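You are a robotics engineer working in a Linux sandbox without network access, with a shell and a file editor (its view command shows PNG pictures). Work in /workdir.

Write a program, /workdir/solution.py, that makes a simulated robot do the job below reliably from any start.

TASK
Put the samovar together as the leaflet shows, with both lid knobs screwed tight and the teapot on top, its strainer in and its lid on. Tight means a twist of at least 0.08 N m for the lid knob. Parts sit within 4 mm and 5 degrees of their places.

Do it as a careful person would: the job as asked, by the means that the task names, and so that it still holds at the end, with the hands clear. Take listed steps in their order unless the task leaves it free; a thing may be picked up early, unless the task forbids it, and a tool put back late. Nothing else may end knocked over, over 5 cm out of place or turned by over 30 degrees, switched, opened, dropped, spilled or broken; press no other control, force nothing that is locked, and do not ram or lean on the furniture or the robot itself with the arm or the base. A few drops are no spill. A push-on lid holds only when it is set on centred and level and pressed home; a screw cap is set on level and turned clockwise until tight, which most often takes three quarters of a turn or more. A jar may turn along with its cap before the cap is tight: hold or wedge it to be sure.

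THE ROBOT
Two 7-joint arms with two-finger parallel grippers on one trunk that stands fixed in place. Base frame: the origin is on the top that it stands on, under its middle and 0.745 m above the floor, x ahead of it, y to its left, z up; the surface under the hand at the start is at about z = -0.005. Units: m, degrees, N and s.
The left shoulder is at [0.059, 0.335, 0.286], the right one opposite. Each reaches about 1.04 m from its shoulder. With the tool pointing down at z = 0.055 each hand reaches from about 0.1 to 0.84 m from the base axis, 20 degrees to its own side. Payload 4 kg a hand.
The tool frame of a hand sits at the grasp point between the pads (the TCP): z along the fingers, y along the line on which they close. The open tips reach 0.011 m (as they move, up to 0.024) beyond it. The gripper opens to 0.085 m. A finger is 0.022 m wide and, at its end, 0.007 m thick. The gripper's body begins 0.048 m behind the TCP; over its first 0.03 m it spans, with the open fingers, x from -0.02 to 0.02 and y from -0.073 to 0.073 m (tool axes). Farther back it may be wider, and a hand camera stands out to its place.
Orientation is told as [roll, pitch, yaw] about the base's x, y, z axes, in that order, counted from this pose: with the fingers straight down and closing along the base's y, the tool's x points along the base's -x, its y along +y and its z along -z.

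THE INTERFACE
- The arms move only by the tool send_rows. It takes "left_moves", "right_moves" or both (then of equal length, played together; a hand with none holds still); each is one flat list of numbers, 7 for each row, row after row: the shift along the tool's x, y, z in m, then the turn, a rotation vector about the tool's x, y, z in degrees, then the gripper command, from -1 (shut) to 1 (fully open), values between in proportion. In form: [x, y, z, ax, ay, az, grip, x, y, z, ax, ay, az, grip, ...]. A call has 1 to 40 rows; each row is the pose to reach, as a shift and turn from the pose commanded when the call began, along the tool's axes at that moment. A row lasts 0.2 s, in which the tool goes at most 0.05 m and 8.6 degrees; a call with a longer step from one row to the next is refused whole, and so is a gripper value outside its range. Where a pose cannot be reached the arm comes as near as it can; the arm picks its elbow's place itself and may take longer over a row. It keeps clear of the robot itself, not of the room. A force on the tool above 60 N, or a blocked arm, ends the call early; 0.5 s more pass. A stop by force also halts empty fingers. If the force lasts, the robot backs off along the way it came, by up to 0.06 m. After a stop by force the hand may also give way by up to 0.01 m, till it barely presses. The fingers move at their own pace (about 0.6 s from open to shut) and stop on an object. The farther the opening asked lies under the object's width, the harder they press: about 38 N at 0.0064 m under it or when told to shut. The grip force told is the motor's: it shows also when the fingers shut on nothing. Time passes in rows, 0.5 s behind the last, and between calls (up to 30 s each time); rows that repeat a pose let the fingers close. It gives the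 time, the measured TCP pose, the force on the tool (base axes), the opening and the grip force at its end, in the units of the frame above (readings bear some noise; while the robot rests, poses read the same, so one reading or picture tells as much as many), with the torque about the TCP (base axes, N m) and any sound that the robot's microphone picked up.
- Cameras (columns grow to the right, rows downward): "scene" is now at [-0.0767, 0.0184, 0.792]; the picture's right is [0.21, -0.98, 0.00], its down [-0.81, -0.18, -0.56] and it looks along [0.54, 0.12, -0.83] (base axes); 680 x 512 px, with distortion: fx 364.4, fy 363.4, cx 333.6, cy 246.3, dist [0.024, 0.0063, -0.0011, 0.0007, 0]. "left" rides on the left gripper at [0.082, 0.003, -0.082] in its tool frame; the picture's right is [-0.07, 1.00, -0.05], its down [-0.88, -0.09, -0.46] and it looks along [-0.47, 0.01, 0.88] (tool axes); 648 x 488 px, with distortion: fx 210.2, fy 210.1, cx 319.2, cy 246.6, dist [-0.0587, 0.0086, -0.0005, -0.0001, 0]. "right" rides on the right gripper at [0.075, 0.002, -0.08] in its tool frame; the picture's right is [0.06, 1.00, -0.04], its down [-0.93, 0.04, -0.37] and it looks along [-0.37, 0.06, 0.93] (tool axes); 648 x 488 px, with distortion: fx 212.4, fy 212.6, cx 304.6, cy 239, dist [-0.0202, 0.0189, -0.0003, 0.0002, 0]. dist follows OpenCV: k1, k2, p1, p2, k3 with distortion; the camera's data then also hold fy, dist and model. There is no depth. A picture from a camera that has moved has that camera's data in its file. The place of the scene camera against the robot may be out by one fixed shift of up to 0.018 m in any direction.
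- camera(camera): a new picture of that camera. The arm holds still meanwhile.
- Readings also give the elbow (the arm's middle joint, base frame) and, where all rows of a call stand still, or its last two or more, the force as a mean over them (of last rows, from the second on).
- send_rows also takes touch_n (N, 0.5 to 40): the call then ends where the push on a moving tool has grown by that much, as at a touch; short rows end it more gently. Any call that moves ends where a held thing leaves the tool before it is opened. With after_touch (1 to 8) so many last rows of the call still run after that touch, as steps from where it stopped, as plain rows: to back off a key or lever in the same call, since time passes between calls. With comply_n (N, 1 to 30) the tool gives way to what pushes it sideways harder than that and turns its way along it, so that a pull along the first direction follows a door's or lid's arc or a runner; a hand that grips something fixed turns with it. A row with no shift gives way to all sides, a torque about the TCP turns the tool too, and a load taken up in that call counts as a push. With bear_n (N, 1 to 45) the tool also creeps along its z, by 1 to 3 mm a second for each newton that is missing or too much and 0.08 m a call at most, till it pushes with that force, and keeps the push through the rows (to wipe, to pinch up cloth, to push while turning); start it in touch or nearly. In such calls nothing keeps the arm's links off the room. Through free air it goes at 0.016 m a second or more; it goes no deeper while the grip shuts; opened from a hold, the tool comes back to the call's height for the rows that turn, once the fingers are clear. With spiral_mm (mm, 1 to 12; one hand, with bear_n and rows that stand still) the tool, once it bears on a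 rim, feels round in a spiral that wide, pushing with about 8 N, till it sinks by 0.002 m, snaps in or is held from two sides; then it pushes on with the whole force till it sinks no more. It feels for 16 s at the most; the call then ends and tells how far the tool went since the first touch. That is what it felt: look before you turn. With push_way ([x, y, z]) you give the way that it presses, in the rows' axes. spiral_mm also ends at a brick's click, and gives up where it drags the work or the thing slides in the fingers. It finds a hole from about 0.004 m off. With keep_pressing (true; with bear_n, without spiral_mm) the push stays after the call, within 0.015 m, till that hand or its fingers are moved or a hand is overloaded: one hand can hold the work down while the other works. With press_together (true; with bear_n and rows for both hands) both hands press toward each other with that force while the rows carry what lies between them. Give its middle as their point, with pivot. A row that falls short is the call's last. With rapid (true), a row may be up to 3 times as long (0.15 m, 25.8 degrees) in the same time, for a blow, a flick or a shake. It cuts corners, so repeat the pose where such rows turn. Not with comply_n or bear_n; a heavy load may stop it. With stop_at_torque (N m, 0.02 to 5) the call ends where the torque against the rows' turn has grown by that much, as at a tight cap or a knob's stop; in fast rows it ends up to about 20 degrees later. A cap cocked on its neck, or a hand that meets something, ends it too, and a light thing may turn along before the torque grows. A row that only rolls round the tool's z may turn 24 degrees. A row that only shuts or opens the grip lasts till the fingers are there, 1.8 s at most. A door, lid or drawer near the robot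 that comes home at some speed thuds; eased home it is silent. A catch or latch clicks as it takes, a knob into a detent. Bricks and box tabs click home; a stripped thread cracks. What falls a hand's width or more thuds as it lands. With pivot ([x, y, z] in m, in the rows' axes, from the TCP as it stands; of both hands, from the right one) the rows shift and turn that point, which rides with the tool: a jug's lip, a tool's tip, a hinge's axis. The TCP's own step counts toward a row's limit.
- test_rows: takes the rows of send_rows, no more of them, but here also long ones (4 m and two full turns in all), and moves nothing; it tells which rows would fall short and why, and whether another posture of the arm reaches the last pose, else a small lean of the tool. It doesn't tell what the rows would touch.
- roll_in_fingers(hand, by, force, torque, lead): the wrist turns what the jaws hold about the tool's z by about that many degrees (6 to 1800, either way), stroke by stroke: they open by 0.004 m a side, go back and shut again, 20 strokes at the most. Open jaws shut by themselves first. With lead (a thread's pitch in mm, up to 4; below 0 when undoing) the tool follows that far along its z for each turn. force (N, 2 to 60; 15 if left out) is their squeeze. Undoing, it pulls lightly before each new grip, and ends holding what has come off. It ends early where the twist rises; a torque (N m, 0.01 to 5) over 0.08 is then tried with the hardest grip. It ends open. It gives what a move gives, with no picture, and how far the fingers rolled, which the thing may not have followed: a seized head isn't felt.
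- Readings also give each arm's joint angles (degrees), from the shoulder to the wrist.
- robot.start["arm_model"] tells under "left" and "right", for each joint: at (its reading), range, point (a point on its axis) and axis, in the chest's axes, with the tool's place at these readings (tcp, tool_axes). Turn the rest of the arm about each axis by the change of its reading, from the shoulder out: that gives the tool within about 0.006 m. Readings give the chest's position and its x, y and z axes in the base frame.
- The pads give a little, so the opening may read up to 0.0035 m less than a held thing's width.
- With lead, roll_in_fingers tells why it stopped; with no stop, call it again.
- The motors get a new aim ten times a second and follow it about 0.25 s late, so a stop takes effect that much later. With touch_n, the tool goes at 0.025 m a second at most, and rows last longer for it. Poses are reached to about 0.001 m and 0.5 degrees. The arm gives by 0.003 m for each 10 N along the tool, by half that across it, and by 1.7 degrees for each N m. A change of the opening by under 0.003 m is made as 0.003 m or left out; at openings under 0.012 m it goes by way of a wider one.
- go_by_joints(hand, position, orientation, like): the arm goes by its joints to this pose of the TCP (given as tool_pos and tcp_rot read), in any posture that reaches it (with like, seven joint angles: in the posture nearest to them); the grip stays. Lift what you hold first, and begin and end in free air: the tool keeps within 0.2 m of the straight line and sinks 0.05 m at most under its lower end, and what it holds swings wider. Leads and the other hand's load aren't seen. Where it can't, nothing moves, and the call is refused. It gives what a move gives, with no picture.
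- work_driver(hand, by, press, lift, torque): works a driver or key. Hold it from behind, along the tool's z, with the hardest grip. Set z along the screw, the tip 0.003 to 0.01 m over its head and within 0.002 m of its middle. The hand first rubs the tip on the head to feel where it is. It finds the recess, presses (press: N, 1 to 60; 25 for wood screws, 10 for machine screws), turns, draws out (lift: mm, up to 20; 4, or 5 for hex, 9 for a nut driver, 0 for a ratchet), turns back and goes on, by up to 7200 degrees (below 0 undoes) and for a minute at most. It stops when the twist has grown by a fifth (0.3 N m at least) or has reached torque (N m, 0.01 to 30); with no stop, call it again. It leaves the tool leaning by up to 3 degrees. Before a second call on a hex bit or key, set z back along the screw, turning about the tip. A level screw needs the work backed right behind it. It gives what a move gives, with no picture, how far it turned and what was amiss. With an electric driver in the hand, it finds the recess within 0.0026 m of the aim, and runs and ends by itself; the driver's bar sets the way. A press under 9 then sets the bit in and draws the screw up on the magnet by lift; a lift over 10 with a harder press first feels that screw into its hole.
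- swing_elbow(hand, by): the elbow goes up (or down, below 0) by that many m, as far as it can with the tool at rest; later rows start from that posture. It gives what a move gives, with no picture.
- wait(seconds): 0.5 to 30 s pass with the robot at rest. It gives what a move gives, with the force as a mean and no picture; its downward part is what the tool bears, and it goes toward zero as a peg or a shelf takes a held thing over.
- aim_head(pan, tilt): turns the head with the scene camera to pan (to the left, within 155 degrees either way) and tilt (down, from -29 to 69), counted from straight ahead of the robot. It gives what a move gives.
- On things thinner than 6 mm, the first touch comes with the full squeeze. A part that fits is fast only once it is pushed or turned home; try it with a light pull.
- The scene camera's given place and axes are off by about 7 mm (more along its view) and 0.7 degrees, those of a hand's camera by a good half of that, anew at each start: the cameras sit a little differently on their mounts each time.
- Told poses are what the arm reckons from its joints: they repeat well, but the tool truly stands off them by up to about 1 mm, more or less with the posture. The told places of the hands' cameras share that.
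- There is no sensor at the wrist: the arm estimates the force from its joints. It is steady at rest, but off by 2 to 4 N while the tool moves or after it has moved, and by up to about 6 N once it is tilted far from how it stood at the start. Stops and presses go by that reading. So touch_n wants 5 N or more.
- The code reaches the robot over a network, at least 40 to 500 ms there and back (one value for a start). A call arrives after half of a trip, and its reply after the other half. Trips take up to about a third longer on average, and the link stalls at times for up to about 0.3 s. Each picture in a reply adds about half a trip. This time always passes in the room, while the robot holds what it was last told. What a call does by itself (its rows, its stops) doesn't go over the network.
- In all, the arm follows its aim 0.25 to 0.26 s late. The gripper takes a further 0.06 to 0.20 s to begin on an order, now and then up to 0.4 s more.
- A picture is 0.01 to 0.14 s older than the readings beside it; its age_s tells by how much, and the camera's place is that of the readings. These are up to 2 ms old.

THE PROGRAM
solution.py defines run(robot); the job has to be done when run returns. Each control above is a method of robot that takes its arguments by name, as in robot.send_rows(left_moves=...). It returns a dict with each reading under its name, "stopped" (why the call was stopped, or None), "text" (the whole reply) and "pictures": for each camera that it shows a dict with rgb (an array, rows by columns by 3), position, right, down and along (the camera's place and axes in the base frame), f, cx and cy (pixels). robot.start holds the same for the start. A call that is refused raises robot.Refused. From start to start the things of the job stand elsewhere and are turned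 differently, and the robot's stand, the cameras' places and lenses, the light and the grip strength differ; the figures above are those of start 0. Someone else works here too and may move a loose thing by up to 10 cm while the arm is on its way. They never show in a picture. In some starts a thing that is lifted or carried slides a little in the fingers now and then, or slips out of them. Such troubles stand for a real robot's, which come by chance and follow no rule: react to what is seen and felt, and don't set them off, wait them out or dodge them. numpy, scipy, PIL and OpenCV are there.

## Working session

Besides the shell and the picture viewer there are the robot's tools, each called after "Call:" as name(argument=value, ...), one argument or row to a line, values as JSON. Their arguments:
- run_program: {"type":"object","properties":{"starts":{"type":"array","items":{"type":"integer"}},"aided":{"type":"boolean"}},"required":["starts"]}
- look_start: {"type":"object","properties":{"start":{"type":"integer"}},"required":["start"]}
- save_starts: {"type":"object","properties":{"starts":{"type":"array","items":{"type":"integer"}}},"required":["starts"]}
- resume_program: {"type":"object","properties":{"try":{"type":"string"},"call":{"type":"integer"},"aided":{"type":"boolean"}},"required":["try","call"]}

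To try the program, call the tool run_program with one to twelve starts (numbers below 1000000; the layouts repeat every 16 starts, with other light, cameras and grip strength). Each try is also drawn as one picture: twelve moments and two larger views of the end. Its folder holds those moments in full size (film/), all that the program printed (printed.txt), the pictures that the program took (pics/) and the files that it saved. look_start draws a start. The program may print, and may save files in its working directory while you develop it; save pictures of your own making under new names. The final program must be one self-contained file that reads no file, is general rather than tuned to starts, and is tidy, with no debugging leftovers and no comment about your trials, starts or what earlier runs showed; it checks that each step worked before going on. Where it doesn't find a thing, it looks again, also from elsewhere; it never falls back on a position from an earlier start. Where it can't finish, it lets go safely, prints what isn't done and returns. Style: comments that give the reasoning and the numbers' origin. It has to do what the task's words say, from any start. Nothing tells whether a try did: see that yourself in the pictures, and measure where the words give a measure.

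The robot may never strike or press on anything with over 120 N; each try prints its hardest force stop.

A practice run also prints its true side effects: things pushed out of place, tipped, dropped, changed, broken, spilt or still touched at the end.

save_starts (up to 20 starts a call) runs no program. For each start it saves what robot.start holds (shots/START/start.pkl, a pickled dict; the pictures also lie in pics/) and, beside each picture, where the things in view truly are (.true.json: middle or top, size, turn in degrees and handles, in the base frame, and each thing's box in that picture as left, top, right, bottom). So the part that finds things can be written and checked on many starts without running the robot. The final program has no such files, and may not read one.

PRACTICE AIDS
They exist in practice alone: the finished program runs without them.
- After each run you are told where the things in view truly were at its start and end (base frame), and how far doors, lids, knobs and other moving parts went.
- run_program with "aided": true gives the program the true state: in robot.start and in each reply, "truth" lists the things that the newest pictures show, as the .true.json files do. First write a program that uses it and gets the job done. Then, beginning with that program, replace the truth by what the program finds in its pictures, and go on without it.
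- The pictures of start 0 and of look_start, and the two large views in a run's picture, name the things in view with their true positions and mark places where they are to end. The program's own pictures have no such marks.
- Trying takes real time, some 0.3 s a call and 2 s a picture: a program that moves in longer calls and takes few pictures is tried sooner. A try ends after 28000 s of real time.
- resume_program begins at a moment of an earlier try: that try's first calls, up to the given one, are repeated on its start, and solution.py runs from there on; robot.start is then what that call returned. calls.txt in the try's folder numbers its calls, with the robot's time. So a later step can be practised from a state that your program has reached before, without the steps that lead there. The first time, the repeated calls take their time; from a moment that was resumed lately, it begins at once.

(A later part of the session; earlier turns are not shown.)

```bash
cd /workdir && cat src/80_job.py
```

```text
# --------------------------------------------------------------------------------------
# The job
# --------------------------------------------------------------------------------------

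# base: what a part sits on. place: where its foot belongs in that one's frame. depth: how far it goes in or over.
# mate: the small feature that takes it, if there is one.
Seat = collections.namedtuple("Seat", "base place depth mate", defaults=[None])

ON_SEAT = 0.008  # no part can lie still this near to its place without being on its seat
SLIDE = 0.008  # a held thing may have slid down this far without being seen to
PITCH = 0.001  # of the studs' thread
THREAD = 0.003  # a knob slips 8 mm over its stud, and is tight after this much more
STROKE = 110  # the last joint goes this far either way in a free stroke


def seats_of(scene):
    """The leaflet's steps, in its order."""
    return {scene.tap: Seat(scene.body, (0, -0.1213, 0.073), 0.02, SOCKET),
            scene.lid: Seat(scene.body, (0, 0, 0.153), 0.007),
            **{knob: Seat(scene.lid, (x, 0, 0.01), 0.012, stud) for knob, (x, stud) in zip(scene.knobs, STUDS)},
            scene.crown: Seat(scene.lid, (0, 0, 0.01), 0.026),
            scene.teapot: Seat(scene.crown, (0, 0, 0.034), 0.016),
            scene.strainer: Seat(scene.teapot, (0, 0, 0.042), 0.03),
            scene.teapot_lid: Seat(scene.strainer, (0, 0, 0.0315), 0.007)}


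class Job:
    """Puts the samovar together."""

    def __init__(self, robot):
        self.robot = robot
        self.arms = [Arm(robot, "left"), Arm(robot, "right")]
        self.mounts = dict.fromkeys(("left", "right", "scene"), shift())
        self.scene = None
        self.seats = {}  # by part, in the leaflet's order
        self.built = []  # the parts that are on the samovar
        self.tight = set()  # the knobs that have been felt to come tight
        self.goes = collections.Counter()  # how often each part has been set on
        self.busy = None  # the arm that is not parked
        self.studied = None  # the arm and the mate for which the samovar was last measured
        # Wide views come from these sides in turn: the camera's lean, its bearing and its roll.
        self.sides = collections.deque([(18, 180, 0), (22, 90, -80), (12, 180, 140), (22, -90, 80), (18, 0, 0)])

    # ---- Moving and looking ----

    def obstacles(self, arm):
        if self.scene is None:  # nothing on the table is higher than the leaflet
            return Solids(arm.neighbour + self.fixtures() + [box((-2, 2), (-2, 2), (-0.1, 0.28))])
        return Solids(arm.neighbour + self.scene.floor() + self.scene.obstacles(arm.held))

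    def fixtures(self):
        """The robot's own arm bases, and the head's post with its foot."""
        solids = [box((-0.15, 0.02), (-0.06, 0.06), (-0.1, 1)), box((-0.15, 0.09), (-0.06, 0.06), (-0.1, 0.14))]
        for x, y, z in (arm.shoulder for arm in self.arms):
            solids += [cylinder(0.048, -0.1, z, x, y), cylinder(0.085, z - 0.09, z + 0.06, x, y),
                       box((x - 0.057, x + 0.057), (y - 0.057, y + 0.057), (-0.1, 0.004))]
        return solids

    def travel(self, arm, goal, opening=None):
        """Moves one arm through free air; the other waits at its side."""
        if self.busy not in (None, arm):
            self.park(self.busy)
        self.busy = arm
        arm.neighbour, = (other.solids() for other in self.arms if other is not arm)
        solids = self.obstacles(arm)
        if abs(wrap(arm.joints[0] * arm.signs[0] - arm.posture(arm.aim)[0])) > 60:
            # While the upper arm is near upright, the first and third joints can wind up against each other.
            q = np.clip(arm.posture(shift(z=max(0.42 - arm.aim[2, 3], 0)) @ arm.aim), JOINTS_LOW, JOINTS_HIGH)
            arm.travel(arm.pose_at(q), solids)
            arm.command("go_by_joints", position=arm.reply[arm.name + "_tool_pos"],
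                        orientation=arm.reply[arm.name + "_tcp_rot"], like=(q * arm.signs).tolist())
        arm.travel(goal, solids, opening)

    def park(self, arm):
        side = np.sign(arm.shoulder[1])
        self.travel(arm, shift(0.36, 0.64 * side, 0.4) @ turn(z=180 + 45 * side) @ FINGERS_DOWN, OPEN)
        self.busy = None
        for one, other in itertools.permutations(self.arms):
            one.neighbour = other.solids()

    def handiest(self, place):
        """The arm that has a place nearest to the middle of its reach; in doubt the one at work."""
        return min(self.arms, key=lambda arm: abs(math.dist(place, arm.shoulder) - 0.55) - 0.15 * (arm is self.busy))

    def look(self, arm=None):
        camera = arm.name if arm else "scene"
        picture = self.robot.camera(camera=camera)["pictures"][camera]
        return View(camera, picture, self.mounts[camera], *((arm.pose, arm.opening) if arm else ()))

    def overlook(self, arm, targets):
        """Wide views from 0.44 m, each from another side and with the camera rolled another way."""
        views = []
        for target, (lean, bearing, roll) in zip(targets, self.sides):
            out = (target - arm.shoulder) * [1, 1, 0]
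            way = (turn(z=heading(out) + bearing) @ turn(y=lean))[:3, 2]
            # The part of the picture that the fingers leave free lies about 16 degrees off the tool's axis.
            tool = swing(UP, way) @ turn(z=heading(out) + 180 + roll) @ FINGERS_DOWN @ turn(y=16)
            for pull in np.arange(0, 0.4, 0.03) * np.sign(np.linalg.norm(out) - 0.42):  # toward the mid reach
                tool[:3, 3] = target - pull * unit(out) + 0.44 * way - tool[:3, :3] @ EYE
                tool[2, 3] = max(tool[2, 3], 0.325)
                if arm.ease(tool) > 3 and arm.gap(tool, hand_points(OPEN), self.obstacles(arm)) > 0.01:
                    if attempt(self.travel, arm, tool, OPEN):  # the other views can do without this one
                        views.append(self.look(arm))
                    break
        return views

    def survey(self, board):
        """Views of the whole board from the head and from both hands."""
        views = []
        for arm in self.arms:
            views += self.overlook(arm, carry(board, np.outer([-0.25, -0.08, 0, 0.08, 0.25], [1, 0, 0])))
        self.park(self.arms[-1])
        return views + [self.look()]

    def get_bearings(self):
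        """Finds the board, sets the cameras right by it, and finds the things."""
        for arm in self.arms:
            self.park(arm)
        for pan in (None, 0, 30, -30):
            if pan is not None:
                self.robot.aim_head(pan=pan, tilt=55)
            board = find_board(self.look())
            if board is None:
                continue
            views = self.survey(board)
            try:
                board, self.mounts = calibrate(views, board)
            except Trouble as trouble:
                print(f"Looking again: {trouble}.")
                continue
            scene = Scene(board, views, self.fixtures())
            scene.take_stock(views)
            if scene.body.pose is not None:
                break
        else:
            raise Trouble("the board with the samovar's body was not found")
        self.scene, self.seats = scene, seats_of(scene)

    def seek(self, thing):
        """Looks for a missing thing from new sides: round where it was, then under the samovar and everywhere."""
        scene, views = self.scene, []
        self.sides.rotate(2)
        if len(thing.misses) == 1:
            last = thing.misses[0] * [1, 1, 0]
            views += self.overlook(self.handiest(last), [last] * 4) + [self.look()]
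            scene.review(views)
            if scene.search(thing, views, last, (0.2, 0.2)):
                return
        if thing.misses and thing is not scene.body:
            for place in carry(scene.body.pose, circle(0.05, 0.025, 5)):
                views += self.close_views(self.handiest(place), place, 0.28, 1)
        views += self.survey(scene.board)
        scene.review(views)
        # Where it was found before and was not, there is something that only looks like it.
        if not scene.search(thing, views, None, (0.68, 0.45), thing.misses[1:], 0.25):
            del thing.misses[1:]
            raise Trouble(f"the {thing.kind.name} was not found")

    def close_views(self, arm, target, back, count, *without):
        views = []
        for tool in vantages(self.scene, arm, target, back, count + 2, self.scene.others(*without)):
            if len(views) < count and attempt(self.travel, arm, tool, OPEN):
                views.append(self.look(arm))
        return views

    def study(self, arm, thing):
        """Measures a loose thing from close by, with the arm that is to take it: each arm errs in its own way."""
        views = self.close_views(arm, thing.middle, 0.06 + 0.6 * thing.kind.radius, 2, thing)
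        if not (views and (self.scene.pin_down(thing, views) or self.scene.pin_askew(thing, views))):
            raise thing.lost()
        thing.views, thing.misses = views, []
        if thing.kind is KNOB and np.linalg.norm(self.offset(thing)) < ON_SEAT:  # lifted, it might take the lid along
            self.count_on(thing)

    def study_seat(self, arm, part):
        """Measures the samovar from round the place where a part is to go."""
        scene, seat = self.scene, self.seats[part]
        target = self.due(part)[:3, 3] + UP * seat.depth
        back = 0.12 if seat.base is scene.body else 0.05 if seat.mate else 0.07
        views = self.close_views(arm, target + 0.002 * UP, back, 3 if seat.mate else 2, part)
        self.refit(views)
        if seat.mate:
            seat.base.pose = fit(views, seat.mate, seat.base.pose, shift(*target), MATE, scene.others(), 0.002)
        self.studied = arm, seat.mate

    def inspect(self, arm, part):
        """Measures a part that has been set on. One that hangs askew or stands beside its seat is loose again.

        A free fit always does a little better than a level one, by up to 0.04; it has to do better than that
        to be believed. A knob is too round to show a tilt at all, and its stud keeps it upright.
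        """
        scene, kind = self.scene, part.kind
        back = 0.12 if self.seats[part].base is scene.body else 0.07
        views = self.close_views(arm, carry(self.due(part), 2 * kind.middle), back, 2, part)
        self.refit(views, part)
        if not (scene.pin_askew(part, views) or part in self.tight):
            raise part.lost()
        part.views, self.studied = views, (arm, None)
        free = part.pose
        raised = kind is not KNOB and max(self.offset(part)[2] / 0.003, tilt_of(free) / 4) > self.leeway(part)
        if raised:
            score = functools.partial(likeness, views, kind.shape, others=scene.others(part))
            raised = not self.level(part, views) or score(free) > score(part.pose) + 0.05
        else:
            self.level(part, views)
        if part not in self.tight and (raised or np.linalg.norm(self.offset(part)) > ON_SEAT):
            part.pose = free
            self.built.remove(part)
            raise Trouble(f"the {kind.name} hangs askew")
        self.turn_lid_by_knobs()

    def refit(self, views, *without):
        """Fits the samovar again, from the bottom up."""
        if not views:
            raise Trouble("the hand gets no view of the samovar")
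        body = self.scene.body
        if not self.level(body, views):
            raise body.lost()
        for part in self.built:
            if part not in without:
                self.level(part, views)
        self.turn_lid_by_knobs()

    def level(self, thing, views):
        """Fits a thing that is known to sit level on its seat; what it bears moves along. Tells whether it shows."""
        shape, others = thing.kind.shape, self.scene.others(thing)
        height = (self.due(thing) if thing in self.seats else self.scene.board)[2, 3]
        pose = moved_to(levelled(thing.pose), (*thing.middle[:2], height))
        for reach in (0.008, 0.003) if thing.kind is BODY else (0.004,):
            pose = fit(views, shape, pose, shift(*thing.middle), SEATED, others, reach)
        if likeness(views, shape, pose, others) < 0.4:
            return False
        riders = [thing]
        for part in self.built:
            if self.seats[part].base in riders:
                riders.append(part)
                part.pose = shift(*(pose[:3, 3] - thing.middle)[:2]) @ part.pose
        thing.pose = pose
        return True

    def turn_lid_by_knobs(self):
        """Once a knob is on, it shows the lid's turn better than the studs do."""
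        lid = self.scene.lid
        ways = [(knob.middle - lid.middle) * self.seats[knob].place[0] for knob in self.tight if knob.views]
        if ways:
            lid.pose = lid.pose @ turn(z=wrap(heading(sum(ways)) - heading(lid.pose[:, 0])))

    # ---- Planning ----

    def due(self, part):
        """Where a part belongs: level on its base, and turned as the body is or so that it looks the same."""
        base, place = self.seats[part][:2]
        yaw = heading(self.scene.body.pose[:, 0])
        if part in self.built:
            own = heading(part.pose[:, 0])
            yaw = own + wrap(yaw - own, part.kind.period) if part.kind.period else own
        return shift(*carry(levelled(base.pose), place)) @ turn(z=yaw)

    def aim_for(self, part):
        """Where a part is set. From the teapot up the seats have 2 mm of play, which must not add up to one side."""
        body, due = self.scene.body, self.due(part)
        if self.seats[part].base in (body, self.scene.lid):
            return due
        return shift(*np.clip((body.middle - due[:3, 3])[:2] / 2, -0.0007, 0.0007)) @ due

    def offset(self, part):
        """From where a part's middle belongs to where it is."""
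        return part.middle - carry(self.due(part), part.kind.middle)

    def count_on(self, part):
        """Counts a part as being on the samovar."""
        self.built = [other for other in self.seats if other is part or other in self.built]

    def leeway(self, part):
        """A part that measures a little off each time it is set on is rather measured amiss than set amiss."""
        return 1 + 0.4 * max(self.goes[part] - 1, 0)

    def sits(self, part):
        """Whether a part has been seen in its place, well within the task's 4 mm and 5 degrees."""
        if part not in self.built or self.scene.body.pose is None:
            return False
        if any(self.seats[other].base is part and other.kind is not KNOB for other in self.built):
            return True  # it was, before the next part went on top
        if not part.views or part.kind is KNOB:
            return bool(part.views) and part in self.tight
        off = inverse(self.due(part)) @ part.pose
        return max(math.hypot(*off[:2, 3]) / 0.0033, abs(heading(off[:, 0])) / 2.7) < self.leeway(part)

    def next_move(self, part):
        """Plans a part's next move, and tells whether it ends on the samovar.
< truncated lines 291-312 >
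...d else 6]
            goals, grasps = known, kind.all_grips
        for slide in free_slides(scene, part) if part not in scene.samovar() else ():
            if best_plan(scene, arms, part, shift(*slide) @ part.pose, known, grasps):
                push = push_for(scene, self.arms, part, slide)
                if push:
                    return push, False
        return None, False

    def prepare(self, part):
        """Plans a part's next move on what the arm that makes it has measured itself."""
        for _ in range(6):
            plan, last = self.next_move(part)
            arm = plan.arm if plan else self.handiest(part.middle)
            if plan and last and part not in self.built and self.studied != (arm, self.seats[part].mate):
                self.study_seat(arm, part)
            elif not part.views or plan and part.views[0].camera != arm.name:
                (self.inspect if part in self.built else self.study)(arm, part)
            else:
                break
        if not plan:
            part.views = []
            raise Trouble(f"no hand can take the {part.kind.name} where it lies")
        return plan, last

    # ---- Handling ----

    def feel(self, arm, tool, step, force):
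        """Moves straight to a pose, or to the first touch on the way. Tells whether it touched."""
        stopped = arm.play(between(arm.aim, tool, step), touch_n=force)
        if stopped and "force" not in stopped:
            raise Trouble(f"the {arm.name} arm stopped: {stopped}")
        return bool(stopped)

    def confirm(self, arm, thing):
        """Makes sure with one more picture that a thing is still where it was measured."""
        if not still_there(self.look(arm), thing, self.scene.others(thing)):
            raise Trouble(f"the {thing.kind.name} has shifted") if thing in self.built else thing.lost()

    def close_on(self, arm, thing, grasp):
        arm.grip(0)
        if abs(arm.opening - grasp.width) > 0.0035:
            raise Trouble(f"the fingers shut to {arm.opening * 1000:.0f} mm on the {thing.kind.name}")

    def pick(self, arm, thing, grasp, centred):
        """Takes hold of a thing. If it has to be `centred`, it is first pinched crosswise."""
        scene, tool, opening = self.scene, thing.pose @ grasp.pose, grasp.width + GAPE
        first = tool
        if centred:
            solids = Solids(scene.obstacles(thing)), Solids(scene.floor())
            worths = {side: comfort(arm, tool[None] @ turn(z=side))[0]
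                      + min(room(arm, tool @ turn(z=side * k), grasp.width, GAPE, *solids) for k in (0.3, 0.6, 1))
                      for side in (-90, 90)}
            if max(worths.values()) > -math.inf:
                first = tool @ turn(z=max(worths, key=worths.get))
        thing.views = []
        thing.tries.append((arm, tool))
        self.travel(arm, first @ shift(z=-BACK), opening)
        self.confirm(arm, thing)
        arm.width = opening - LOOSE
        if self.feel(arm, first, 0.005, 10):
            raise Trouble(f"the fingers met something on their way to the {thing.kind.name}")
        self.confirm(arm, thing)
        if first is not tool:
            self.close_on(arm, thing, grasp)
            arm.grip(grasp.width + LOOSE)
            arm.go(tool)
        self.close_on(arm, thing, grasp)
        # The pads centre and align the thing; in their own plane it stays where it was.
        x, _, z = carry(inverse(arm.pose), tool[:3, 3]) * [first is tool, 0, 1]
        arm.held, arm.hold, arm.width = thing, shift(x, 0, z) @ inverse(grasp.pose), arm.opening
        arm.source = self.way_out(arm), tool

    def push(self, thing, arm, first, last):
        """Pushes a thing along with the shut fingers, as far as it goes easily."""
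        thing.views = []
        self.travel(arm, first @ shift(z=-BACK), 0)
        if not self.feel(arm, first, 0.005, 10):
            self.feel(arm, last, 0.003, 10)
            arm.go(between(arm.aim, first, 0.012)[0])
        arm.go(arm.aim @ shift(z=-BACK), 0.012)

    def way_out(self, arm):
        """Where the held thing is free to rise: straight above, or else out from under an overhang."""
        solids, points = self.obstacles(arm), arm.points()
        tools = [shift(z=LIFT) @ arm.aim]
        tools += [shift(z=0.006) @ arm.aim @ shift(z=-back) for back in (0.03, 0.06, 0.09, 0.12)]
        tools += [shift(*way) @ arm.aim for far, up in ((0.02, LIFT), (0.05, LIFT), (0.05, 0.02), (0.1, 0.003))
                  for way in circle(far, up, 12)]
        gaps = []
        for tool in tools:
            way = between(arm.aim, tool, 0.01) if gaps else []  # the straight lift may begin inside a seat
            free = all(arm.gap(pose, points, solids) > -0.001 for pose in way)
            gaps.append(min(arm.gap(shift(z=0.02 * k) @ tool, points, solids) for k in range(7)) if free else -math.inf)
            if gaps[-1] > 0.008:
                break
        return tools[np.argmax(gaps)]

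    def bring(self, arm, tool):
        """Lifts the held thing and brings the tool to a pose."""
        arm.go(self.way_out(arm), 0.012)
        inward = way_inward(self.scene, arm, tool, self.obstacles(arm))
        if inward.any():
            arm.go(shift(*inward) @ arm.aim)
        self.travel(arm, tool)

    def check_hold(self, arm):
        """Sees how the thing now sits in the fingers; it may have slid on the way."""
        view, thing = self.look(arm), arm.held
        shape, pads = thing.kind.shape, arm.pose @ shift(z=0.015)
        kept = fit([view], shape, arm.pose @ arm.hold, pads, PINCHED, (), 0.002)
        slid = fit([view], shape, fit([view], shape, kept, pads, SLID, (), 0.008), pads, SLID, (), 0.003)
        pose = max(kept, slid, key=lambda pose: likeness([view], shape, pose) + 0.12 * (pose is kept))
        if abs(arm.opening - arm.width) > 0.0035 or likeness([view], shape, pose) < 0.3:
            raise Trouble(f"the {thing.kind.name} does not sit in the fingers as it should")
        arm.hold = inverse(arm.pose) @ pose
        return view

    def lower(self, arm, goal, height):
        """Lowers the held thing from a height to its goal, by touch. Gives how far short of it it stopped."""
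        tool = goal @ inverse(arm.hold)
        arm.go(shift(z=height) @ tool, 0.003)
        tool = shift(*(arm.aim - arm.pose)[:2, 3]) @ tool  # friction keeps the arm up to 1 mm off its aim
        arm.go(shift(z=height - 0.001) @ tool)
        self.feel(arm, shift(z=-0.0015) @ tool, 0.002, 6)
        return (arm.pose @ arm.hold)[2, 3] - goal[2, 3]

    def let_go(self, arm):
        """Opens the fingers and draws them back."""
        if arm.held:
            arm.held.pose, arm.held = arm.pose @ arm.hold, None
        width, arm.width = arm.width, None
        arm.grip(width + LOOSE)
        arm.go(arm.aim @ shift(z=-BACK), 0.012)

    def set_down(self, arm, goal):
        """Sets the held thing down on the board."""
        self.bring(arm, shift(z=2 * SLIDE) @ goal @ inverse(arm.hold))
        self.check_hold(arm)
        if self.lower(arm, goal, SLIDE) > SLIDE:
            raise Trouble(f"the {arm.held.kind.name} met something over the board")
        self.let_go(arm)

    def seat(self, arm, goal):
        """Sets the held part on the samovar. Where it stops on a rim, it is lifted and tried a little aside."""
        scene, part = self.scene, arm.held
        depth = self.seats[part].depth
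        if part.kind is KNOB:
            goal, depth = shift(z=THREAD) @ goal, depth - THREAD
        self.bring(arm, shift(z=depth + 2 * SLIDE) @ goal @ inverse(arm.hold))
        view = self.check_hold(arm)
        if not self.built and not still_there(view, scene.body, [Thing(part.kind, arm.pose @ arm.hold)]):
            raise Trouble("the body has shifted")  # while it is bare, it is a loose thing like the others
        self.goes[part] += 1
        if part.kind is KNOB:  # its bore has 0.8 mm of play, and on the stud's tip it stops about 6 mm short
            asides, short = [*circle(0.0009, 0, 6), *circle(0.0017, 0, 12)], 0.003
        else:
            asides, short = circle(0.0015, 0, 5), 0.004 * self.leeway(part)
        for aside in [np.zeros(3), *asides]:
            if self.lower(arm, shift(*aside) @ goal, depth + SLIDE) < short:
                return self.count_on(part)
        raise Trouble(f"the {part.kind.name} does not go down to its seat")

    def run_down(self, arm):
        """Runs the knob between the fingers down to half a turn short of tight, and ends open.

        These strokes keep to one axis. The wrist's own wander by a few mm, and would drag the loose lid along.
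        """
        angle, left = arm.posture(arm.aim)[6], 360 * THREAD / PITCH - 180
        middle = arm.aim @ turn(z=-angle)  # with the last joint at 0

        def stroke(begin, end, lead):
            angles = np.linspace(begin, end, math.ceil(abs(end - begin) / 8.4) + 1)
            return [middle @ shift(z=lead * (a - begin) / 360) @ turn(z=a) for a in angles]

        while left > 30:
            by = np.clip(STROKE - angle, 0, left)
            # Turning back, the joint's own friction shows as up to 0.3 N m.
            left = 0 if arm.play(stroke(angle, angle + by, PITCH), stop_at_torque=0.42) else left - by
            middle = middle @ shift(z=PITCH * by / 360)
            arm.grip(arm.width + LOOSE)
            angle = -STROKE if left > 30 else -80
            arm.play(stroke(heading((inverse(middle) @ arm.aim)[:, 0]), angle, 0))
            if left > 30:
                arm.grip(arm.width - 0.003)

    def screw(self, arm):
        """Screws the knob between the fingers tight.

        The wrist is asked for twice the task's 0.08 N m, since the arm only estimates it.
        """
        knob, arm.held = arm.held, None
        knob.pose = self.due(knob)
        self.run_down(arm)
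        rolls = (arm.command("roll_in_fingers", by=720, force=20, torque=0.16, lead=PITCH * 1000) for _ in range(2))
        if not any("twist" in (roll["stopped"] or "") for roll in rolls):
            raise Trouble("the knob did not come tight")
        self.tight.add(knob)
        # The twist turns the loose lid a few degrees. A pinch along its rim draws the knob back in line,
        # and a degree further, which the lid takes up by sliding within its play.
        arm.grip(arm.width + LOOSE)
        lid = self.due(self.scene.lid) @ turn(z=1)
        place = carry(lid, self.seats[knob].place)
        tools = [arm.aim @ turn(z=wrap(heading(arm.aim[:, 0]) - heading(lid[:, 0]) + flip)) for flip in (0, 180)]
        tool = min(tools, key=lambda tool: abs(arm.posture(tool)[6]) + angle_apart(arm.aim, tool))
        arm.go(moved_to(tool, (*place[:2], tool[2, 3])))
        arm.grip(arm.width - 0.002)

    # ---- The steps ----

    def advance(self, part):
        """Makes a part's next move toward its place."""
        body = self.scene.body
        if body.pose is None:
            self.seek(body)
            for other in self.built:
                other.pose, other.views = self.due(other), []
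        if part.pose is None:
            self.seek(part)
        if part in self.built and not part.views:
            return self.inspect(self.busy or self.handiest(part.middle), part)
        plan, last = self.prepare(part)
        if isinstance(plan, Push):
            return self.push(part, *plan)
        _, arm, grasp, goal = plan
        self.pick(arm, part, grasp, last and part.kind is KNOB)
        if not last:
            return self.set_down(arm, goal)
        self.studied = None
        if part not in self.built:
            self.seat(arm, goal)
        elif part.kind is not KNOB:  # it is only a little off, and is set right without leaving its seat
            self.goes[part] += 1
            self.lower(arm, self.aim_for(part), 0.0025)
        if part.kind is KNOB:
            self.screw(arm)
        self.let_go(arm)
        for knob in self.tight if part.kind is LID else ():
            knob.pose = self.due(knob)

    def recover(self):
        """After a trouble: gets the hand empty and clear, and notes what has to be looked at again."""
        arm, self.studied = self.busy, None
        self.built = [part for part in self.built if part.pose is not None]
        self.tight &= set(self.built)
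        if arm is None or arm.width is None:
            return
        thing = arm.held
        if thing:
            arm.grip(0)
            if arm.opening < 0.002:
                arm.held = arm.width = None
                return self.note_fall(thing, arm.pose @ arm.hold)
            self.put_back(arm)
        self.let_go(arm)

    def put_back(self, arm):
        """Lowers a thing that may have slid in the fingers, by touch: where it came from, or on a free place."""
        thing = arm.held
        foot = np.array([*thing.middle[:2], carry(thing.pose, thing.kind.skin)[:, 2].min()])
        arm.go(self.way_out(arm), 0.012)
        for place in [shift(*foot), *free_places(self.scene, [arm], thing)]:
            over, down = (shift(*place[:3, 3] - foot) @ tool for tool in arm.source)
            if attempt(self.travel, arm, over):
                return self.feel(arm, down, 0.003, 7)
        raise Trouble(f"the {thing.kind.name} cannot be put down")

    def note_fall(self, thing, pose):
        """A thing has slipped out. From over its seat it may have fallen into it, and it may have hit others."""
        thing.pose = pose
        if math.dist(pose[:2, 3], self.scene.body.pose[:2, 3]) < 0.2:
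            for part in self.built:
                part.views = []
        if math.dist(pose[:2, 3], self.due(thing)[:2, 3]) < 0.025:
            thing.pose = moved_to(levelled(pose), self.due(thing)[:3, 3])
            self.count_on(thing)
        else:
            thing.lost()

    def undone(self):
        return [part for part in self.seats if not self.sits(part)]

    def assemble(self):
        """Works on the first part that does not sit, until all do or one has used up its moves."""
        self.get_bearings()
        moves = collections.Counter()
        while self.undone():
            part = self.undone()[0]
            moves[part] += 1
            if moves[part] > 16:
                raise Trouble(f"the {part.kind.name} could not be put in its place")
            if not attempt(self.advance, part) and not any(attempt(self.recover) for _ in range(3)):
                raise Trouble("the hand could not be got free")


def attempt(step, *arguments):
    """Tells whether a step went through without trouble."""
    try:
        step(*arguments)
    except Trouble as trouble:
        print(f"Trouble: {trouble}.")
        return False
    return True


def run(robot):
    job = Job(robot)
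    attempt(job.assemble)
    if job.busy and attempt(job.recover):
        attempt(job.park, job.busy)
    undone = ", ".join(part.kind.name for part in job.undone()) if job.seats else "all steps"
    print(f"Not done: {undone}." if undone else "The samovar is put together.")
```

View /workdir/runs/034_start336/film.png

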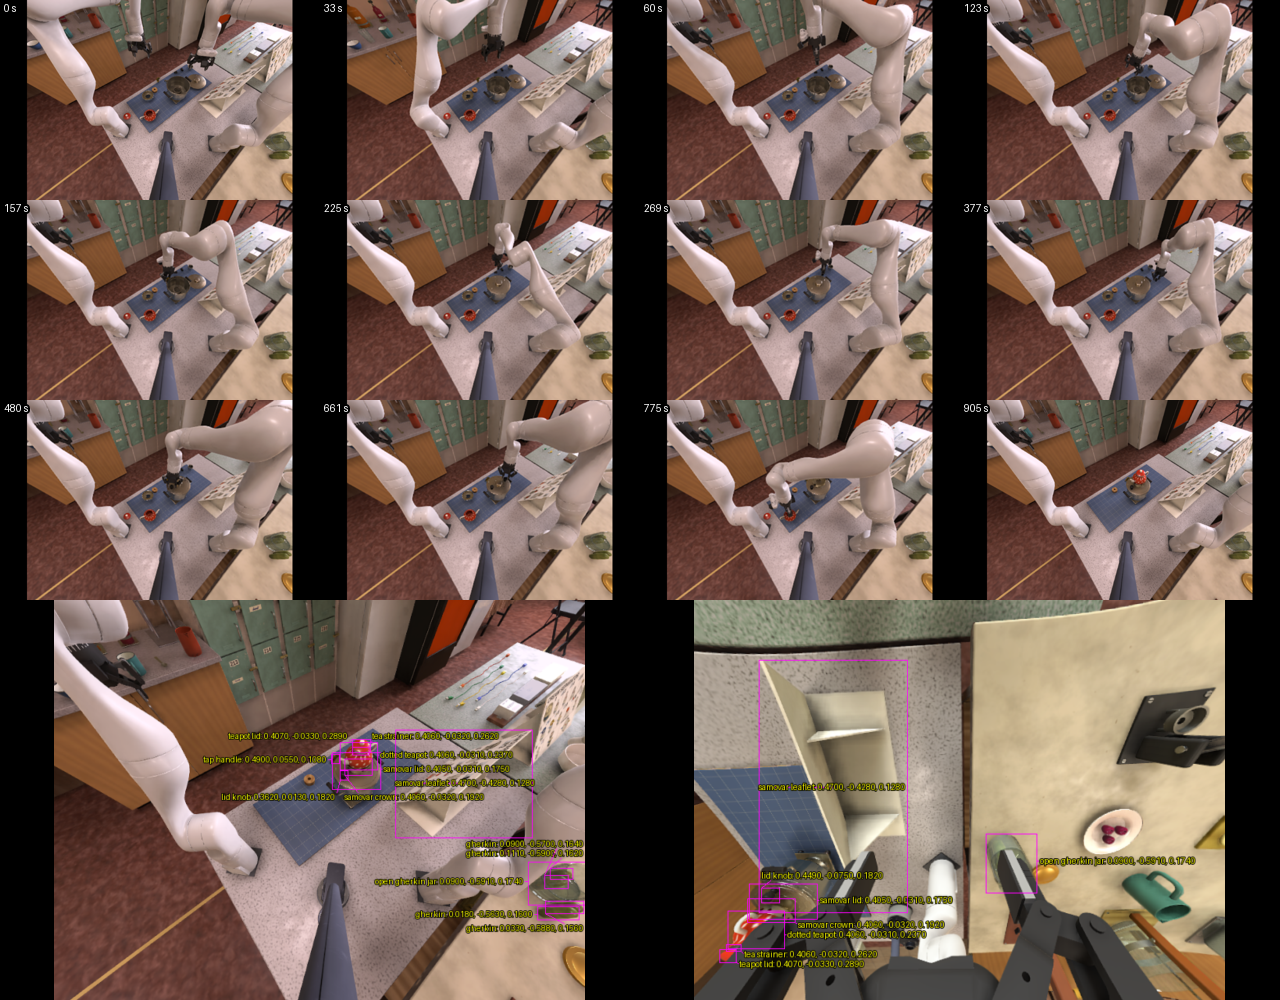

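```bash
cd /workdir && cat src/50_finding.py src/60_scene.py && sed -n 285,315p src/80_job.py
```

```text
# --------------------------------------------------------------------------------------
# Finding things: their edges are laid over the pictures and moved until they fit
# --------------------------------------------------------------------------------------

def outline(view, shape, pose, others=()):
    """The edge points that a view shows of a shape, their pixels, and the way across each edge."""
    points, tangents = shape.edges(carry(inverse(pose), view.eye))
    points, ahead = carry(pose, points), carry(pose, points + 1e-4 * tangents)
    for other in others:
        seen = ~other.hides(points + 0.002 * unit(view.eye - points), view.eye)
        points, ahead = points[seen], ahead[seen]
    pixels = view.project(points)
    return points, pixels, unit(view.project(ahead) - pixels)[:, ::-1] * [1, -1]


def support(view, shape, pixels, across):
    """How well the picture bears out each edge point, from -1 to 1."""
    x, y = across.T.astype(np.float32)
    grain = sample(view.grain, pixels)
    along = grain[..., 0] * (x * x - y * y) + grain[..., 1] * (2 * x * y)
    if not shape.tone:
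        return along
    step = np.subtract(*(sample(view.logs, pixels + side * view.blur * across) for side in (-1.5, 1.5)))
    return (1 + along) / 2 * np.tanh(step @ np.float32(shape.tone) / 0.15)


def agreement(view, shape, pixels, across):
    """The mean support of the edge points that are in view, and their share."""
    seen = view.shows(pixels)
    return (support(view, shape, pixels, across) * seen).sum(-1) / np.maximum(seen.sum(-1), 8), seen.mean(-1)


def likeness(views, shape, pose, others=()):
    """The agreement of a shape's edges with the views that show it."""
    outlines = [(view, *outline(view, shape, pose, others)[1:]) for view in views]
    scores = [agreement(view, shape, pixels, across) for view, pixels, across in outlines if len(pixels)]
    return sum(score * share for score, share in scores) / max(sum(share for _, share in scores), len(views) / 4)


def upper_mean(scores):
    """For each column the mean over the better views; the rest may be hidden. NaN: out of the picture."""
    wanted = np.maximum(np.ceil(0.6 * np.isfinite(scores).sum(0)), min(3, len(scores))).astype(int)
    sums = np.nancumsum(-np.sort(-scores, axis=0), axis=0)
    return sums[wanted - 1, np.arange(len(wanted))] / wanted


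def in_sight(view, points, others):
    seen = view.shows(view.project(points))
    for other in others:
        seen &= ~other.hides(points, view.eye)
    return seen


def sweep(views, kind, stances, spots, others=()):
    """Tries a kind in each stance on each spot. Gives the poses that fit best, one for each neighbourhood."""
    tiles = np.unique(spots[:, :2] // (0.06 + kind.radius / 2), axis=0, return_inverse=True)[1].ravel()
    sights = np.array([in_sight(view, spots + carry(stances[0], kind.middle), others) for view in views])
    scores = np.zeros((len(stances), len(spots)))
    for tile, (index, stance) in itertools.product(np.unique(tiles), enumerate(stances)):
        here = spots[tiles == tile]  # within a tile the same edges are seen
        by_view = np.full((len(views), len(here)), np.nan)
        for view, seen, row in zip(views, sights[:, tiles == tile], by_view):
            if seen.any():
                points, _, across = outline(view, kind.core, shift(*here.mean(0)) @ stance)
                some = slice(None, None, len(points) // 70 + 1)
                pixels = view.project((here - here.mean(0))[:, None] + points[some])
                score, share = agreement(view, kind.core, pixels, across[some])
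                row[:] = np.where(seen & (share > 0.4), score, np.nan)
        scores[index, tiles == tile] = upper_mean(by_view)
    poses = []
    while len(poses) < 2 + len(stances) // 3 and scores.max(initial=0) > 0.1:
        index, spot = np.unravel_index(scores.argmax(), scores.shape)
        poses.append(shift(*spots[spot]) @ stances[index])
        scores[index, np.linalg.norm(spots - spots[spot], axis=1) < 0.02] = 0
    return poses


def spun(views, kind, pose, others):
    """The pose turned about its axis so that the marks fit best."""
    step = 2.5 if kind is LID else 5  # the studs are thin
    return max((pose @ turn(z=yaw) for yaw in np.arange(0, kind.period, step)),
               key=lambda turned: likeness(views, kind.marks, turned, [*others, Thing(kind, turned)]))


def nearest_edges(view, shape, pixels, across, reach):
    """How many pixels across the picture's nearest clear edge lies, and how far it is trusted (0 to 1)."""
    steps = np.arange(-int(2 * reach) - 5, int(2 * reach) + 6) / 2
    along = across[:, ::-1] * [1, -1]
    lines = pixels[:, None] + steps[:, None] * across[:, None]
    colours = np.mean([sample(view.rgb, lines + side * along[:, None]) for side in (-1, 0, 1)], 0)
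    slopes = 2 * np.linalg.norm(ndimage.gaussian_filter1d(colours, 1.2, axis=1, order=1), axis=2)
    crests = slopes == ndimage.maximum_filter1d(slopes, 3, axis=1)
    apt = np.clip(2 * support(view, shape, lines.swapaxes(0, 1), across).T, 0, 1) * view.shows(lines)
    best = (np.sqrt(slopes) * crests * apt * np.exp(-(steps / reach) ** 2 / 2)).argmax(1)
    found, strength = peaks(slopes * (np.abs(np.arange(len(steps)) - best[:, None]) <= 1))
    trust = np.minimum(strength / 25, 1) * apt[np.arange(len(best)), best]
    return found / 2, trust * view.shows(pixels) * (np.abs(found / 2) < 1.4 * reach)


def fit(views, shape, pose, frame, spreads, others=(), reach=0.005):
    """Moves a pose until the shape's edges lie on the pictures' edges.

    `spreads` tell how far it may be out: along, then about the axes of `frame`.
    """
    def moved(x):
        return frame @ nudge(x * spreads) @ inverse(frame)

    x = np.zeros(6)
    for span in np.geomspace(reach, 0.001, 5):
        slopes, misses, weights, limits = [np.zeros((0, 6))], [[]], [[]], [[]]
        changes = [moved(x + 0.01 * axis) @ inverse(moved(x)) for axis in np.eye(6)]
        for view in views:
            points, pixels, across = outline(view, shape, moved(x) @ pose, others)
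            if len(points) < 6 or not view.shows(pixels).any():
                continue
            size = max(view.pixel_size(points.mean(0)), 0.0002)
            miss, trust = nearest_edges(view, shape, pixels, across, max(span / size, 1.5))
            slopes.append(np.transpose([((view.project(carry(change, points)) - pixels) * across).sum(1) / 0.01
                                        for change in changes]))
            misses.append(miss)
            # The points of one view share their errors (0.3 pixels, 0.3 mm), so they count as 20 at most.
            weights.append(trust * min(1, 20 / (trust.sum() + 1e-6)) / (0.3 ** 2 + (0.0003 / size) ** 2))
            limits.append(np.full(len(miss), max(span / size / 2, 0.8)))
        slopes, misses, weights, limits = map(np.concatenate, (slopes, misses, weights, limits))
        step = np.zeros(6)
        for _ in range(5):
            weighed = slopes.T * weights / (1 + ((misses - slopes @ step) / limits) ** 2)
            step = np.linalg.solve(weighed @ slopes + np.eye(6), weighed @ misses - x)
        x += step
    return moved(x) @ pose
# --------------------------------------------------------------------------------------
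# The scene: what is where
# --------------------------------------------------------------------------------------

# How far a pose may be out, along and about x, y and z.
FLAT = np.array([0.01, 0.01, 0.001, 0.3, 0.3, 20])  # on the board, whose height is known to 1 mm
PROPPED = np.array([0.005, 0.005, 0.005, 12, 12, 12])  # with one side up on the board's 9 mm edge
SEATED = np.array([0.003, 0.003, 0.00005, 0.03, 0.03, 3])  # level on its seat, within the seat's play
ASKEW = np.array([0.003, 0.003, 0.003, 3, 3, 3])  # near its seat, but maybe not down on it
MATE = np.array([0.001, 0.001, 0.0005, 0.01, 0.01, 0.01])  # a stud or socket, after its part has been fitted
# In the tool's axes, between the pads, which leave a thing only to slide and to swivel in their own plane:
PINCHED = np.array([0.00025, 0.0002, 0.00025, 0.15, 0.25, 0.4])  # as it was taken
SLID = np.array([0.001, 0.0003, 0.001, 0.5, 2, 1])  # after a slide


def still_there(view, thing, others):
    """Whether a close view bears out a thing's pose, to the few mm that a single one can tell."""
    spreads = SEATED if tilt_of(thing.pose) < 3 else ASKEW
    pose = fit([view], thing.kind.shape, thing.pose, shift(*thing.middle), spreads, others)
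    return (math.dist(carry(pose, thing.kind.middle), thing.middle) < 0.005 + 0.04 * thing.kind.radius
            and likeness([view], thing.kind.shape, pose, others) > 0.3)


class Scene:
    """The board and the things on and round it, as far as they are known."""

    def __init__(self, board, views, fixtures):
        self.board, self.fixtures = board, fixtures
        self.tints = {camera: np.median([view.board_colour(board) for view in views if view.camera == camera], 0)
                      for camera in {view.camera for view in views}}
        # Large things come first, so that no piece of them is taken for a small one.
        self.things = [Thing(kind) for kind in
                       (BODY, LEAFLET, LID, TEAPOT, CROWN, BLOCK, TEAPOT_LID, STRAINER, TAP, KNOB, KNOB)]
        (self.body, self.leaflet, self.lid, self.teapot, self.crown, _, self.teapot_lid, self.strainer, self.tap,
         *self.knobs) = self.things

    def others(self, *without):
        """The things that may hide something."""
        return [thing for thing in self.things if thing.pose is not None and thing not in (self.leaflet, *without)]

    def samovar(self):
        """The body and what is on it. Nothing else is tall enough to hide a whole part from above."""
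        return [thing for thing in self.others() if thing.middle[2] > self.board[2, 3] + 0.07]

    def floor(self):
        return placed(self.board, [box(*np.outer(BOARD_HALF, (-1, 1)), (-0.1, 0)),
                                   box((-2, 2), (-2, 2), (-0.2, -BOARD_THICK))])

    def obstacles(self, *without):
        """All that stands on the table. What lies outside the searched area counts as full up to 0.25 m."""
        known = self.leaflet.pose is not None
        solids = self.fixtures + placed(self.board, [box((-2, 2), (0.45 if known else 0.22, 2), (0, 0.25)),
                                                     box((-2, -0.7), (-2, 2), (0, 0.25))])
        for thing in self.others(*without) + [self.leaflet] * known:
            solids = solids + placed(thing.pose, thing.kind.solids)
        return solids

    def grounded(self, points):
        """The places on the board or the table that lie under points."""
        places = carry(inverse(self.board), points)
        places[:, 2] = -BOARD_THICK * (np.abs(places[:, :2]) > BOARD_HALF).any(1)
        return carry(self.board, places)

    def inland(self, points):
        """How far points lie within the table's edge, which runs 3 cm in front of the board."""
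        return np.maximum(carry(inverse(self.board), points)[..., 1] + BOARD_HALF[1] + 0.03, 0)

    def spots(self, middle, half, step):
        """A grid of places where a thing may lie: on the board, the table and the samovar's lid."""
        ticks = [np.arange(-h, h + step / 2, step) for h in half]
        grid = np.stack(np.meshgrid(*ticks, [0.0]), -1).reshape(-1, 3)
        spots = self.grounded(carry(moved_to(self.board, middle), grid))
        if self.lid.pose is not None:
            raised = spots * [1, 1, 0] + (self.lid.pose[2, 3] + 0.011) * UP
            spots = np.vstack([spots, raised[np.linalg.norm(raised - self.lid.middle, axis=1) < 0.085]])
        return spots

    def coloured(self, views, kind, places):
        """At which places most views show the kind's colour. All but pale metal stands out from its surround."""
        shares, mixes = [], np.float32([[1 / 3, 1, 0], [1 / 3, -1, 1], [1 / 3, 0, -1]])
        for view in views:
            colours = (view.logs - self.tints[view.camera]) @ mixes
            mask = cv2.inRange(colours, *np.transpose(kind.colour)) / np.float32(255)
            width = round(5 * kind.radius * view.f / view.eye[2])
            share = cv2.GaussianBlur(mask, (0, 0), 2) - (kind.colour != PALE) * cv2.blur(mask, (width, width))
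            shares.append(np.where(in_sight(view, places, self.samovar()), sample(share, view.project(places)), np.nan))
        return upper_mean(np.array(shares)) > 0.3

    def best_of(self, thing, views, poses, least):
        """Fits each of the poses, and gives the thing the best one if its likeness is above `least`."""
        kind, others = thing.kind, self.others(thing)

        def fitted(shape, pose, spreads, reach=0.005):
            pose = fit(views, shape, pose, shift(*carry(pose, kind.middle)), spreads, others, reach)
            return likeness(views, shape, pose, others), pose

        score, pose = max((fitted(kind.core, pose, FLAT) for pose in poses), key=lambda f: f[0], default=(0, None))
        if pose is None:
            return False
        spreads, middle = FLAT, carry(pose, kind.middle)
        to_edge = abs(min(BOARD_HALF - np.abs(carry(inverse(self.board), middle)[:2])))
        to_others = Solids(self.obstacles(thing)).gap(carry(pose, kind.skin))
        if kind.grips and (to_edge < kind.radius or to_others < 0 and tilt_of(pose) > 5):  # it may lie propped up
            propped = fitted(kind.core, fitted(kind.core, pose, PROPPED, 0.008)[1], PROPPED)
            if propped[0] > score + 0.015 and angle_between(propped[1][:3, 2], pose[:3, 2]) > 3:
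                (score, pose), spreads = propped, PROPPED
        if score < least:
            return False
        thing.pose = fitted(kind.shape, spun(views, kind, pose, others), spreads)[1] if kind.marks else pose
        return True

    def search(self, thing, views, middle=None, half=(0.58, 0.33), shunned=(), least=0.35):
        """Looks for a thing in wide views, in the usual attitude first. Tells whether it was found."""
        kind, thing.pose, thing.views = thing.kind, None, []
        if kind is LEAFLET:  # it stands behind the board and faces it
            spots = self.spots(carry(self.board, [0, 0.26, 0]), (0.5, 0.09), 0.007)
            stances = [moved_to(self.board, 0) @ turn(z=yaw) for yaw in np.arange(-25, 26, 2.5)]
            poses = sweep(views, kind, stances, spots)[:3]  # they may be out by a panel
            return self.best_of(thing, views, [pose @ shift(x) for pose in poses for x in (0, -0.082, 0.082)], 0.38)
        spots = self.spots(self.board[:3, 3] if middle is None else middle, half, 0.004)
        rivals = [other for other in self.others() if other.kind.radius > 0.6 * kind.radius]  # it may cover the rest
        taken = Solids(self.fixtures + [cylinder(0.01, -1, 1, *place[:2]) for place in shunned]
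                       + [solid for other in rivals for solid in placed(other.pose, other.kind.solids)])
        poses = []
        for rest in kind.rests:
            middle = carry(rest, kind.middle)
            free = spots[self.coloured(views, kind, spots + middle)]
            free = free[taken.gaps(free + middle).min(0) > kind.radius / 4]
            poses += sweep(views, kind, kind.stances(rest), free, self.samovar())
            if kind is not KNOB and self.best_of(thing, views, poses, 0.5):
                return True
        return self.best_of(thing, views, poses, least)

    def take_stock(self, views):
        """Looks for all things that are missing. The body's tap tells the board's front from its back."""
        for thing in self.things:
            if thing.pose is None and self.search(thing, views) and thing is self.body:
                self.board = self.board @ turn(z=180 * (thing.pose[:3, 1] @ self.board[:3, 1] < 0))

    def review(self, views):
        """Looks for the loose things again that wide views no longer show in their places."""
        for thing in [thing for thing in self.others() if thing not in self.samovar()]:
            pose, some = thing.pose, [view for view in views if in_sight(view, thing.middle[None], self.samovar())]
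            if len(some) > 2 and likeness(some, thing.kind.core, pose, self.others(thing)) < 0.25:
                if not self.search(thing, some, thing.middle, (0.12, 0.12)):
                    thing.pose = pose

    def pin_down(self, thing, views):
        """Finds a thing's exact pose in close views, trying every attitude. Tells whether it is there."""
        soft = [view.softened(0.0012 / view.pixel_size(thing.middle)) for view in views]
        spots = self.spots(thing.middle, (0.03, 0.03), 0.0025)
        poses = [pose for rest in thing.kind.rests for pose in sweep(soft, thing.kind, thing.kind.stances(rest), spots)]
        return self.best_of(thing, views, poses, thing.kind.least)

    def pin_askew(self, thing, views):
        """The same for a thing that may hang on a rim, up to 2 cm and 25 degrees from where it is expected."""
        kind, others = thing.kind, self.others(thing)

        def fitted(pose):
            for reach in (0.008, 0.003):
                pose = fit(views, kind.shape, pose, shift(*carry(pose, kind.middle)), ASKEW, others, reach)
            sunk = carry(pose, kind.skin)[:, 2].min() < self.board[2, 3] - 1.5 * BOARD_THICK
            return 0 if sunk else likeness(views, kind.shape, pose, others), pose

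        found = [fitted(thing.pose)]
        if found[0][0] < kind.least + 0.07:
            soft = [view.softened(0.0015 / view.pixel_size(thing.middle)) for view in views]
            stances = [turn(*way) @ moved_to(thing.pose, 0) @ shift(*-kind.middle)
                       for way in (np.zeros(3), *circle(12, 0, 6), *circle(24, 0, 12))]
            spots = thing.middle + 0.003 * np.array(list(itertools.product(range(-7, 8), repeat=3)))
            found += map(fitted, sweep(soft, kind, stances, spots))
        score, pose = max(found, key=lambda one: one[0])
        if score > kind.least:
            thing.pose = pose
        return score > kind.least
            return bool(part.views) and part in self.tight
        off = inverse(self.due(part)) @ part.pose
        return max(math.hypot(*off[:2, 3]) / 0.0033, abs(heading(off[:, 0])) / 2.7) < self.leeway(part)

    def next_move(self, part):
        """Plans a part's next move, and tells whether it ends on the samovar.

        A part that cannot go straight to its seat is first stood on the board; one that is upside down
        is laid on its side before that. The hand leans 45 degrees one way to take it and the other to leave it.
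        One that no hand can take where it lies is pushed to where one can.
        """
        scene, kind = self.scene, part.kind
        arms = [(arm, 8 * (arm is self.busy)) for arm in self.arms]
        goals, grasps = [(self.aim_for(part), 0)], kind.grips
        plan = best_plan(scene, arms, part, part.pose, goals, grasps)
        if plan:
            return plan, True
        places, known = free_places(scene, self.arms, part), []
        for rest in kind.rests:
            stops = [place @ turn(z=yaw) @ rest for place in places
                     for yaw in range(0, 360 if 5 < tilt_of(rest) < 175 else kind.period or 1, 45)]
            onward = [best_plan(scene, arms, part, stop, goals, grasps) for stop in stops]
            stops = [(stop, plan.worth + safety(scene, stop[:3, 3]) - 150)  # no move is worth more than 150
                     for stop, plan in zip(stops, onward) if plan]
            plan = best_plan(scene, arms, part, part.pose, stops, kind.all_grips)
            if plan:
                return plan, False
            known += sorted(stops, key=lambda stop: -stop[1])[:24 if kind.period else 6]
            goals, grasps = known, kind.all_grips
        for slide in free_slides(scene, part) if part not in scene.samovar() else ():
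            if best_plan(scene, arms, part, shift(*slide) @ part.pose, known, grasps):
```

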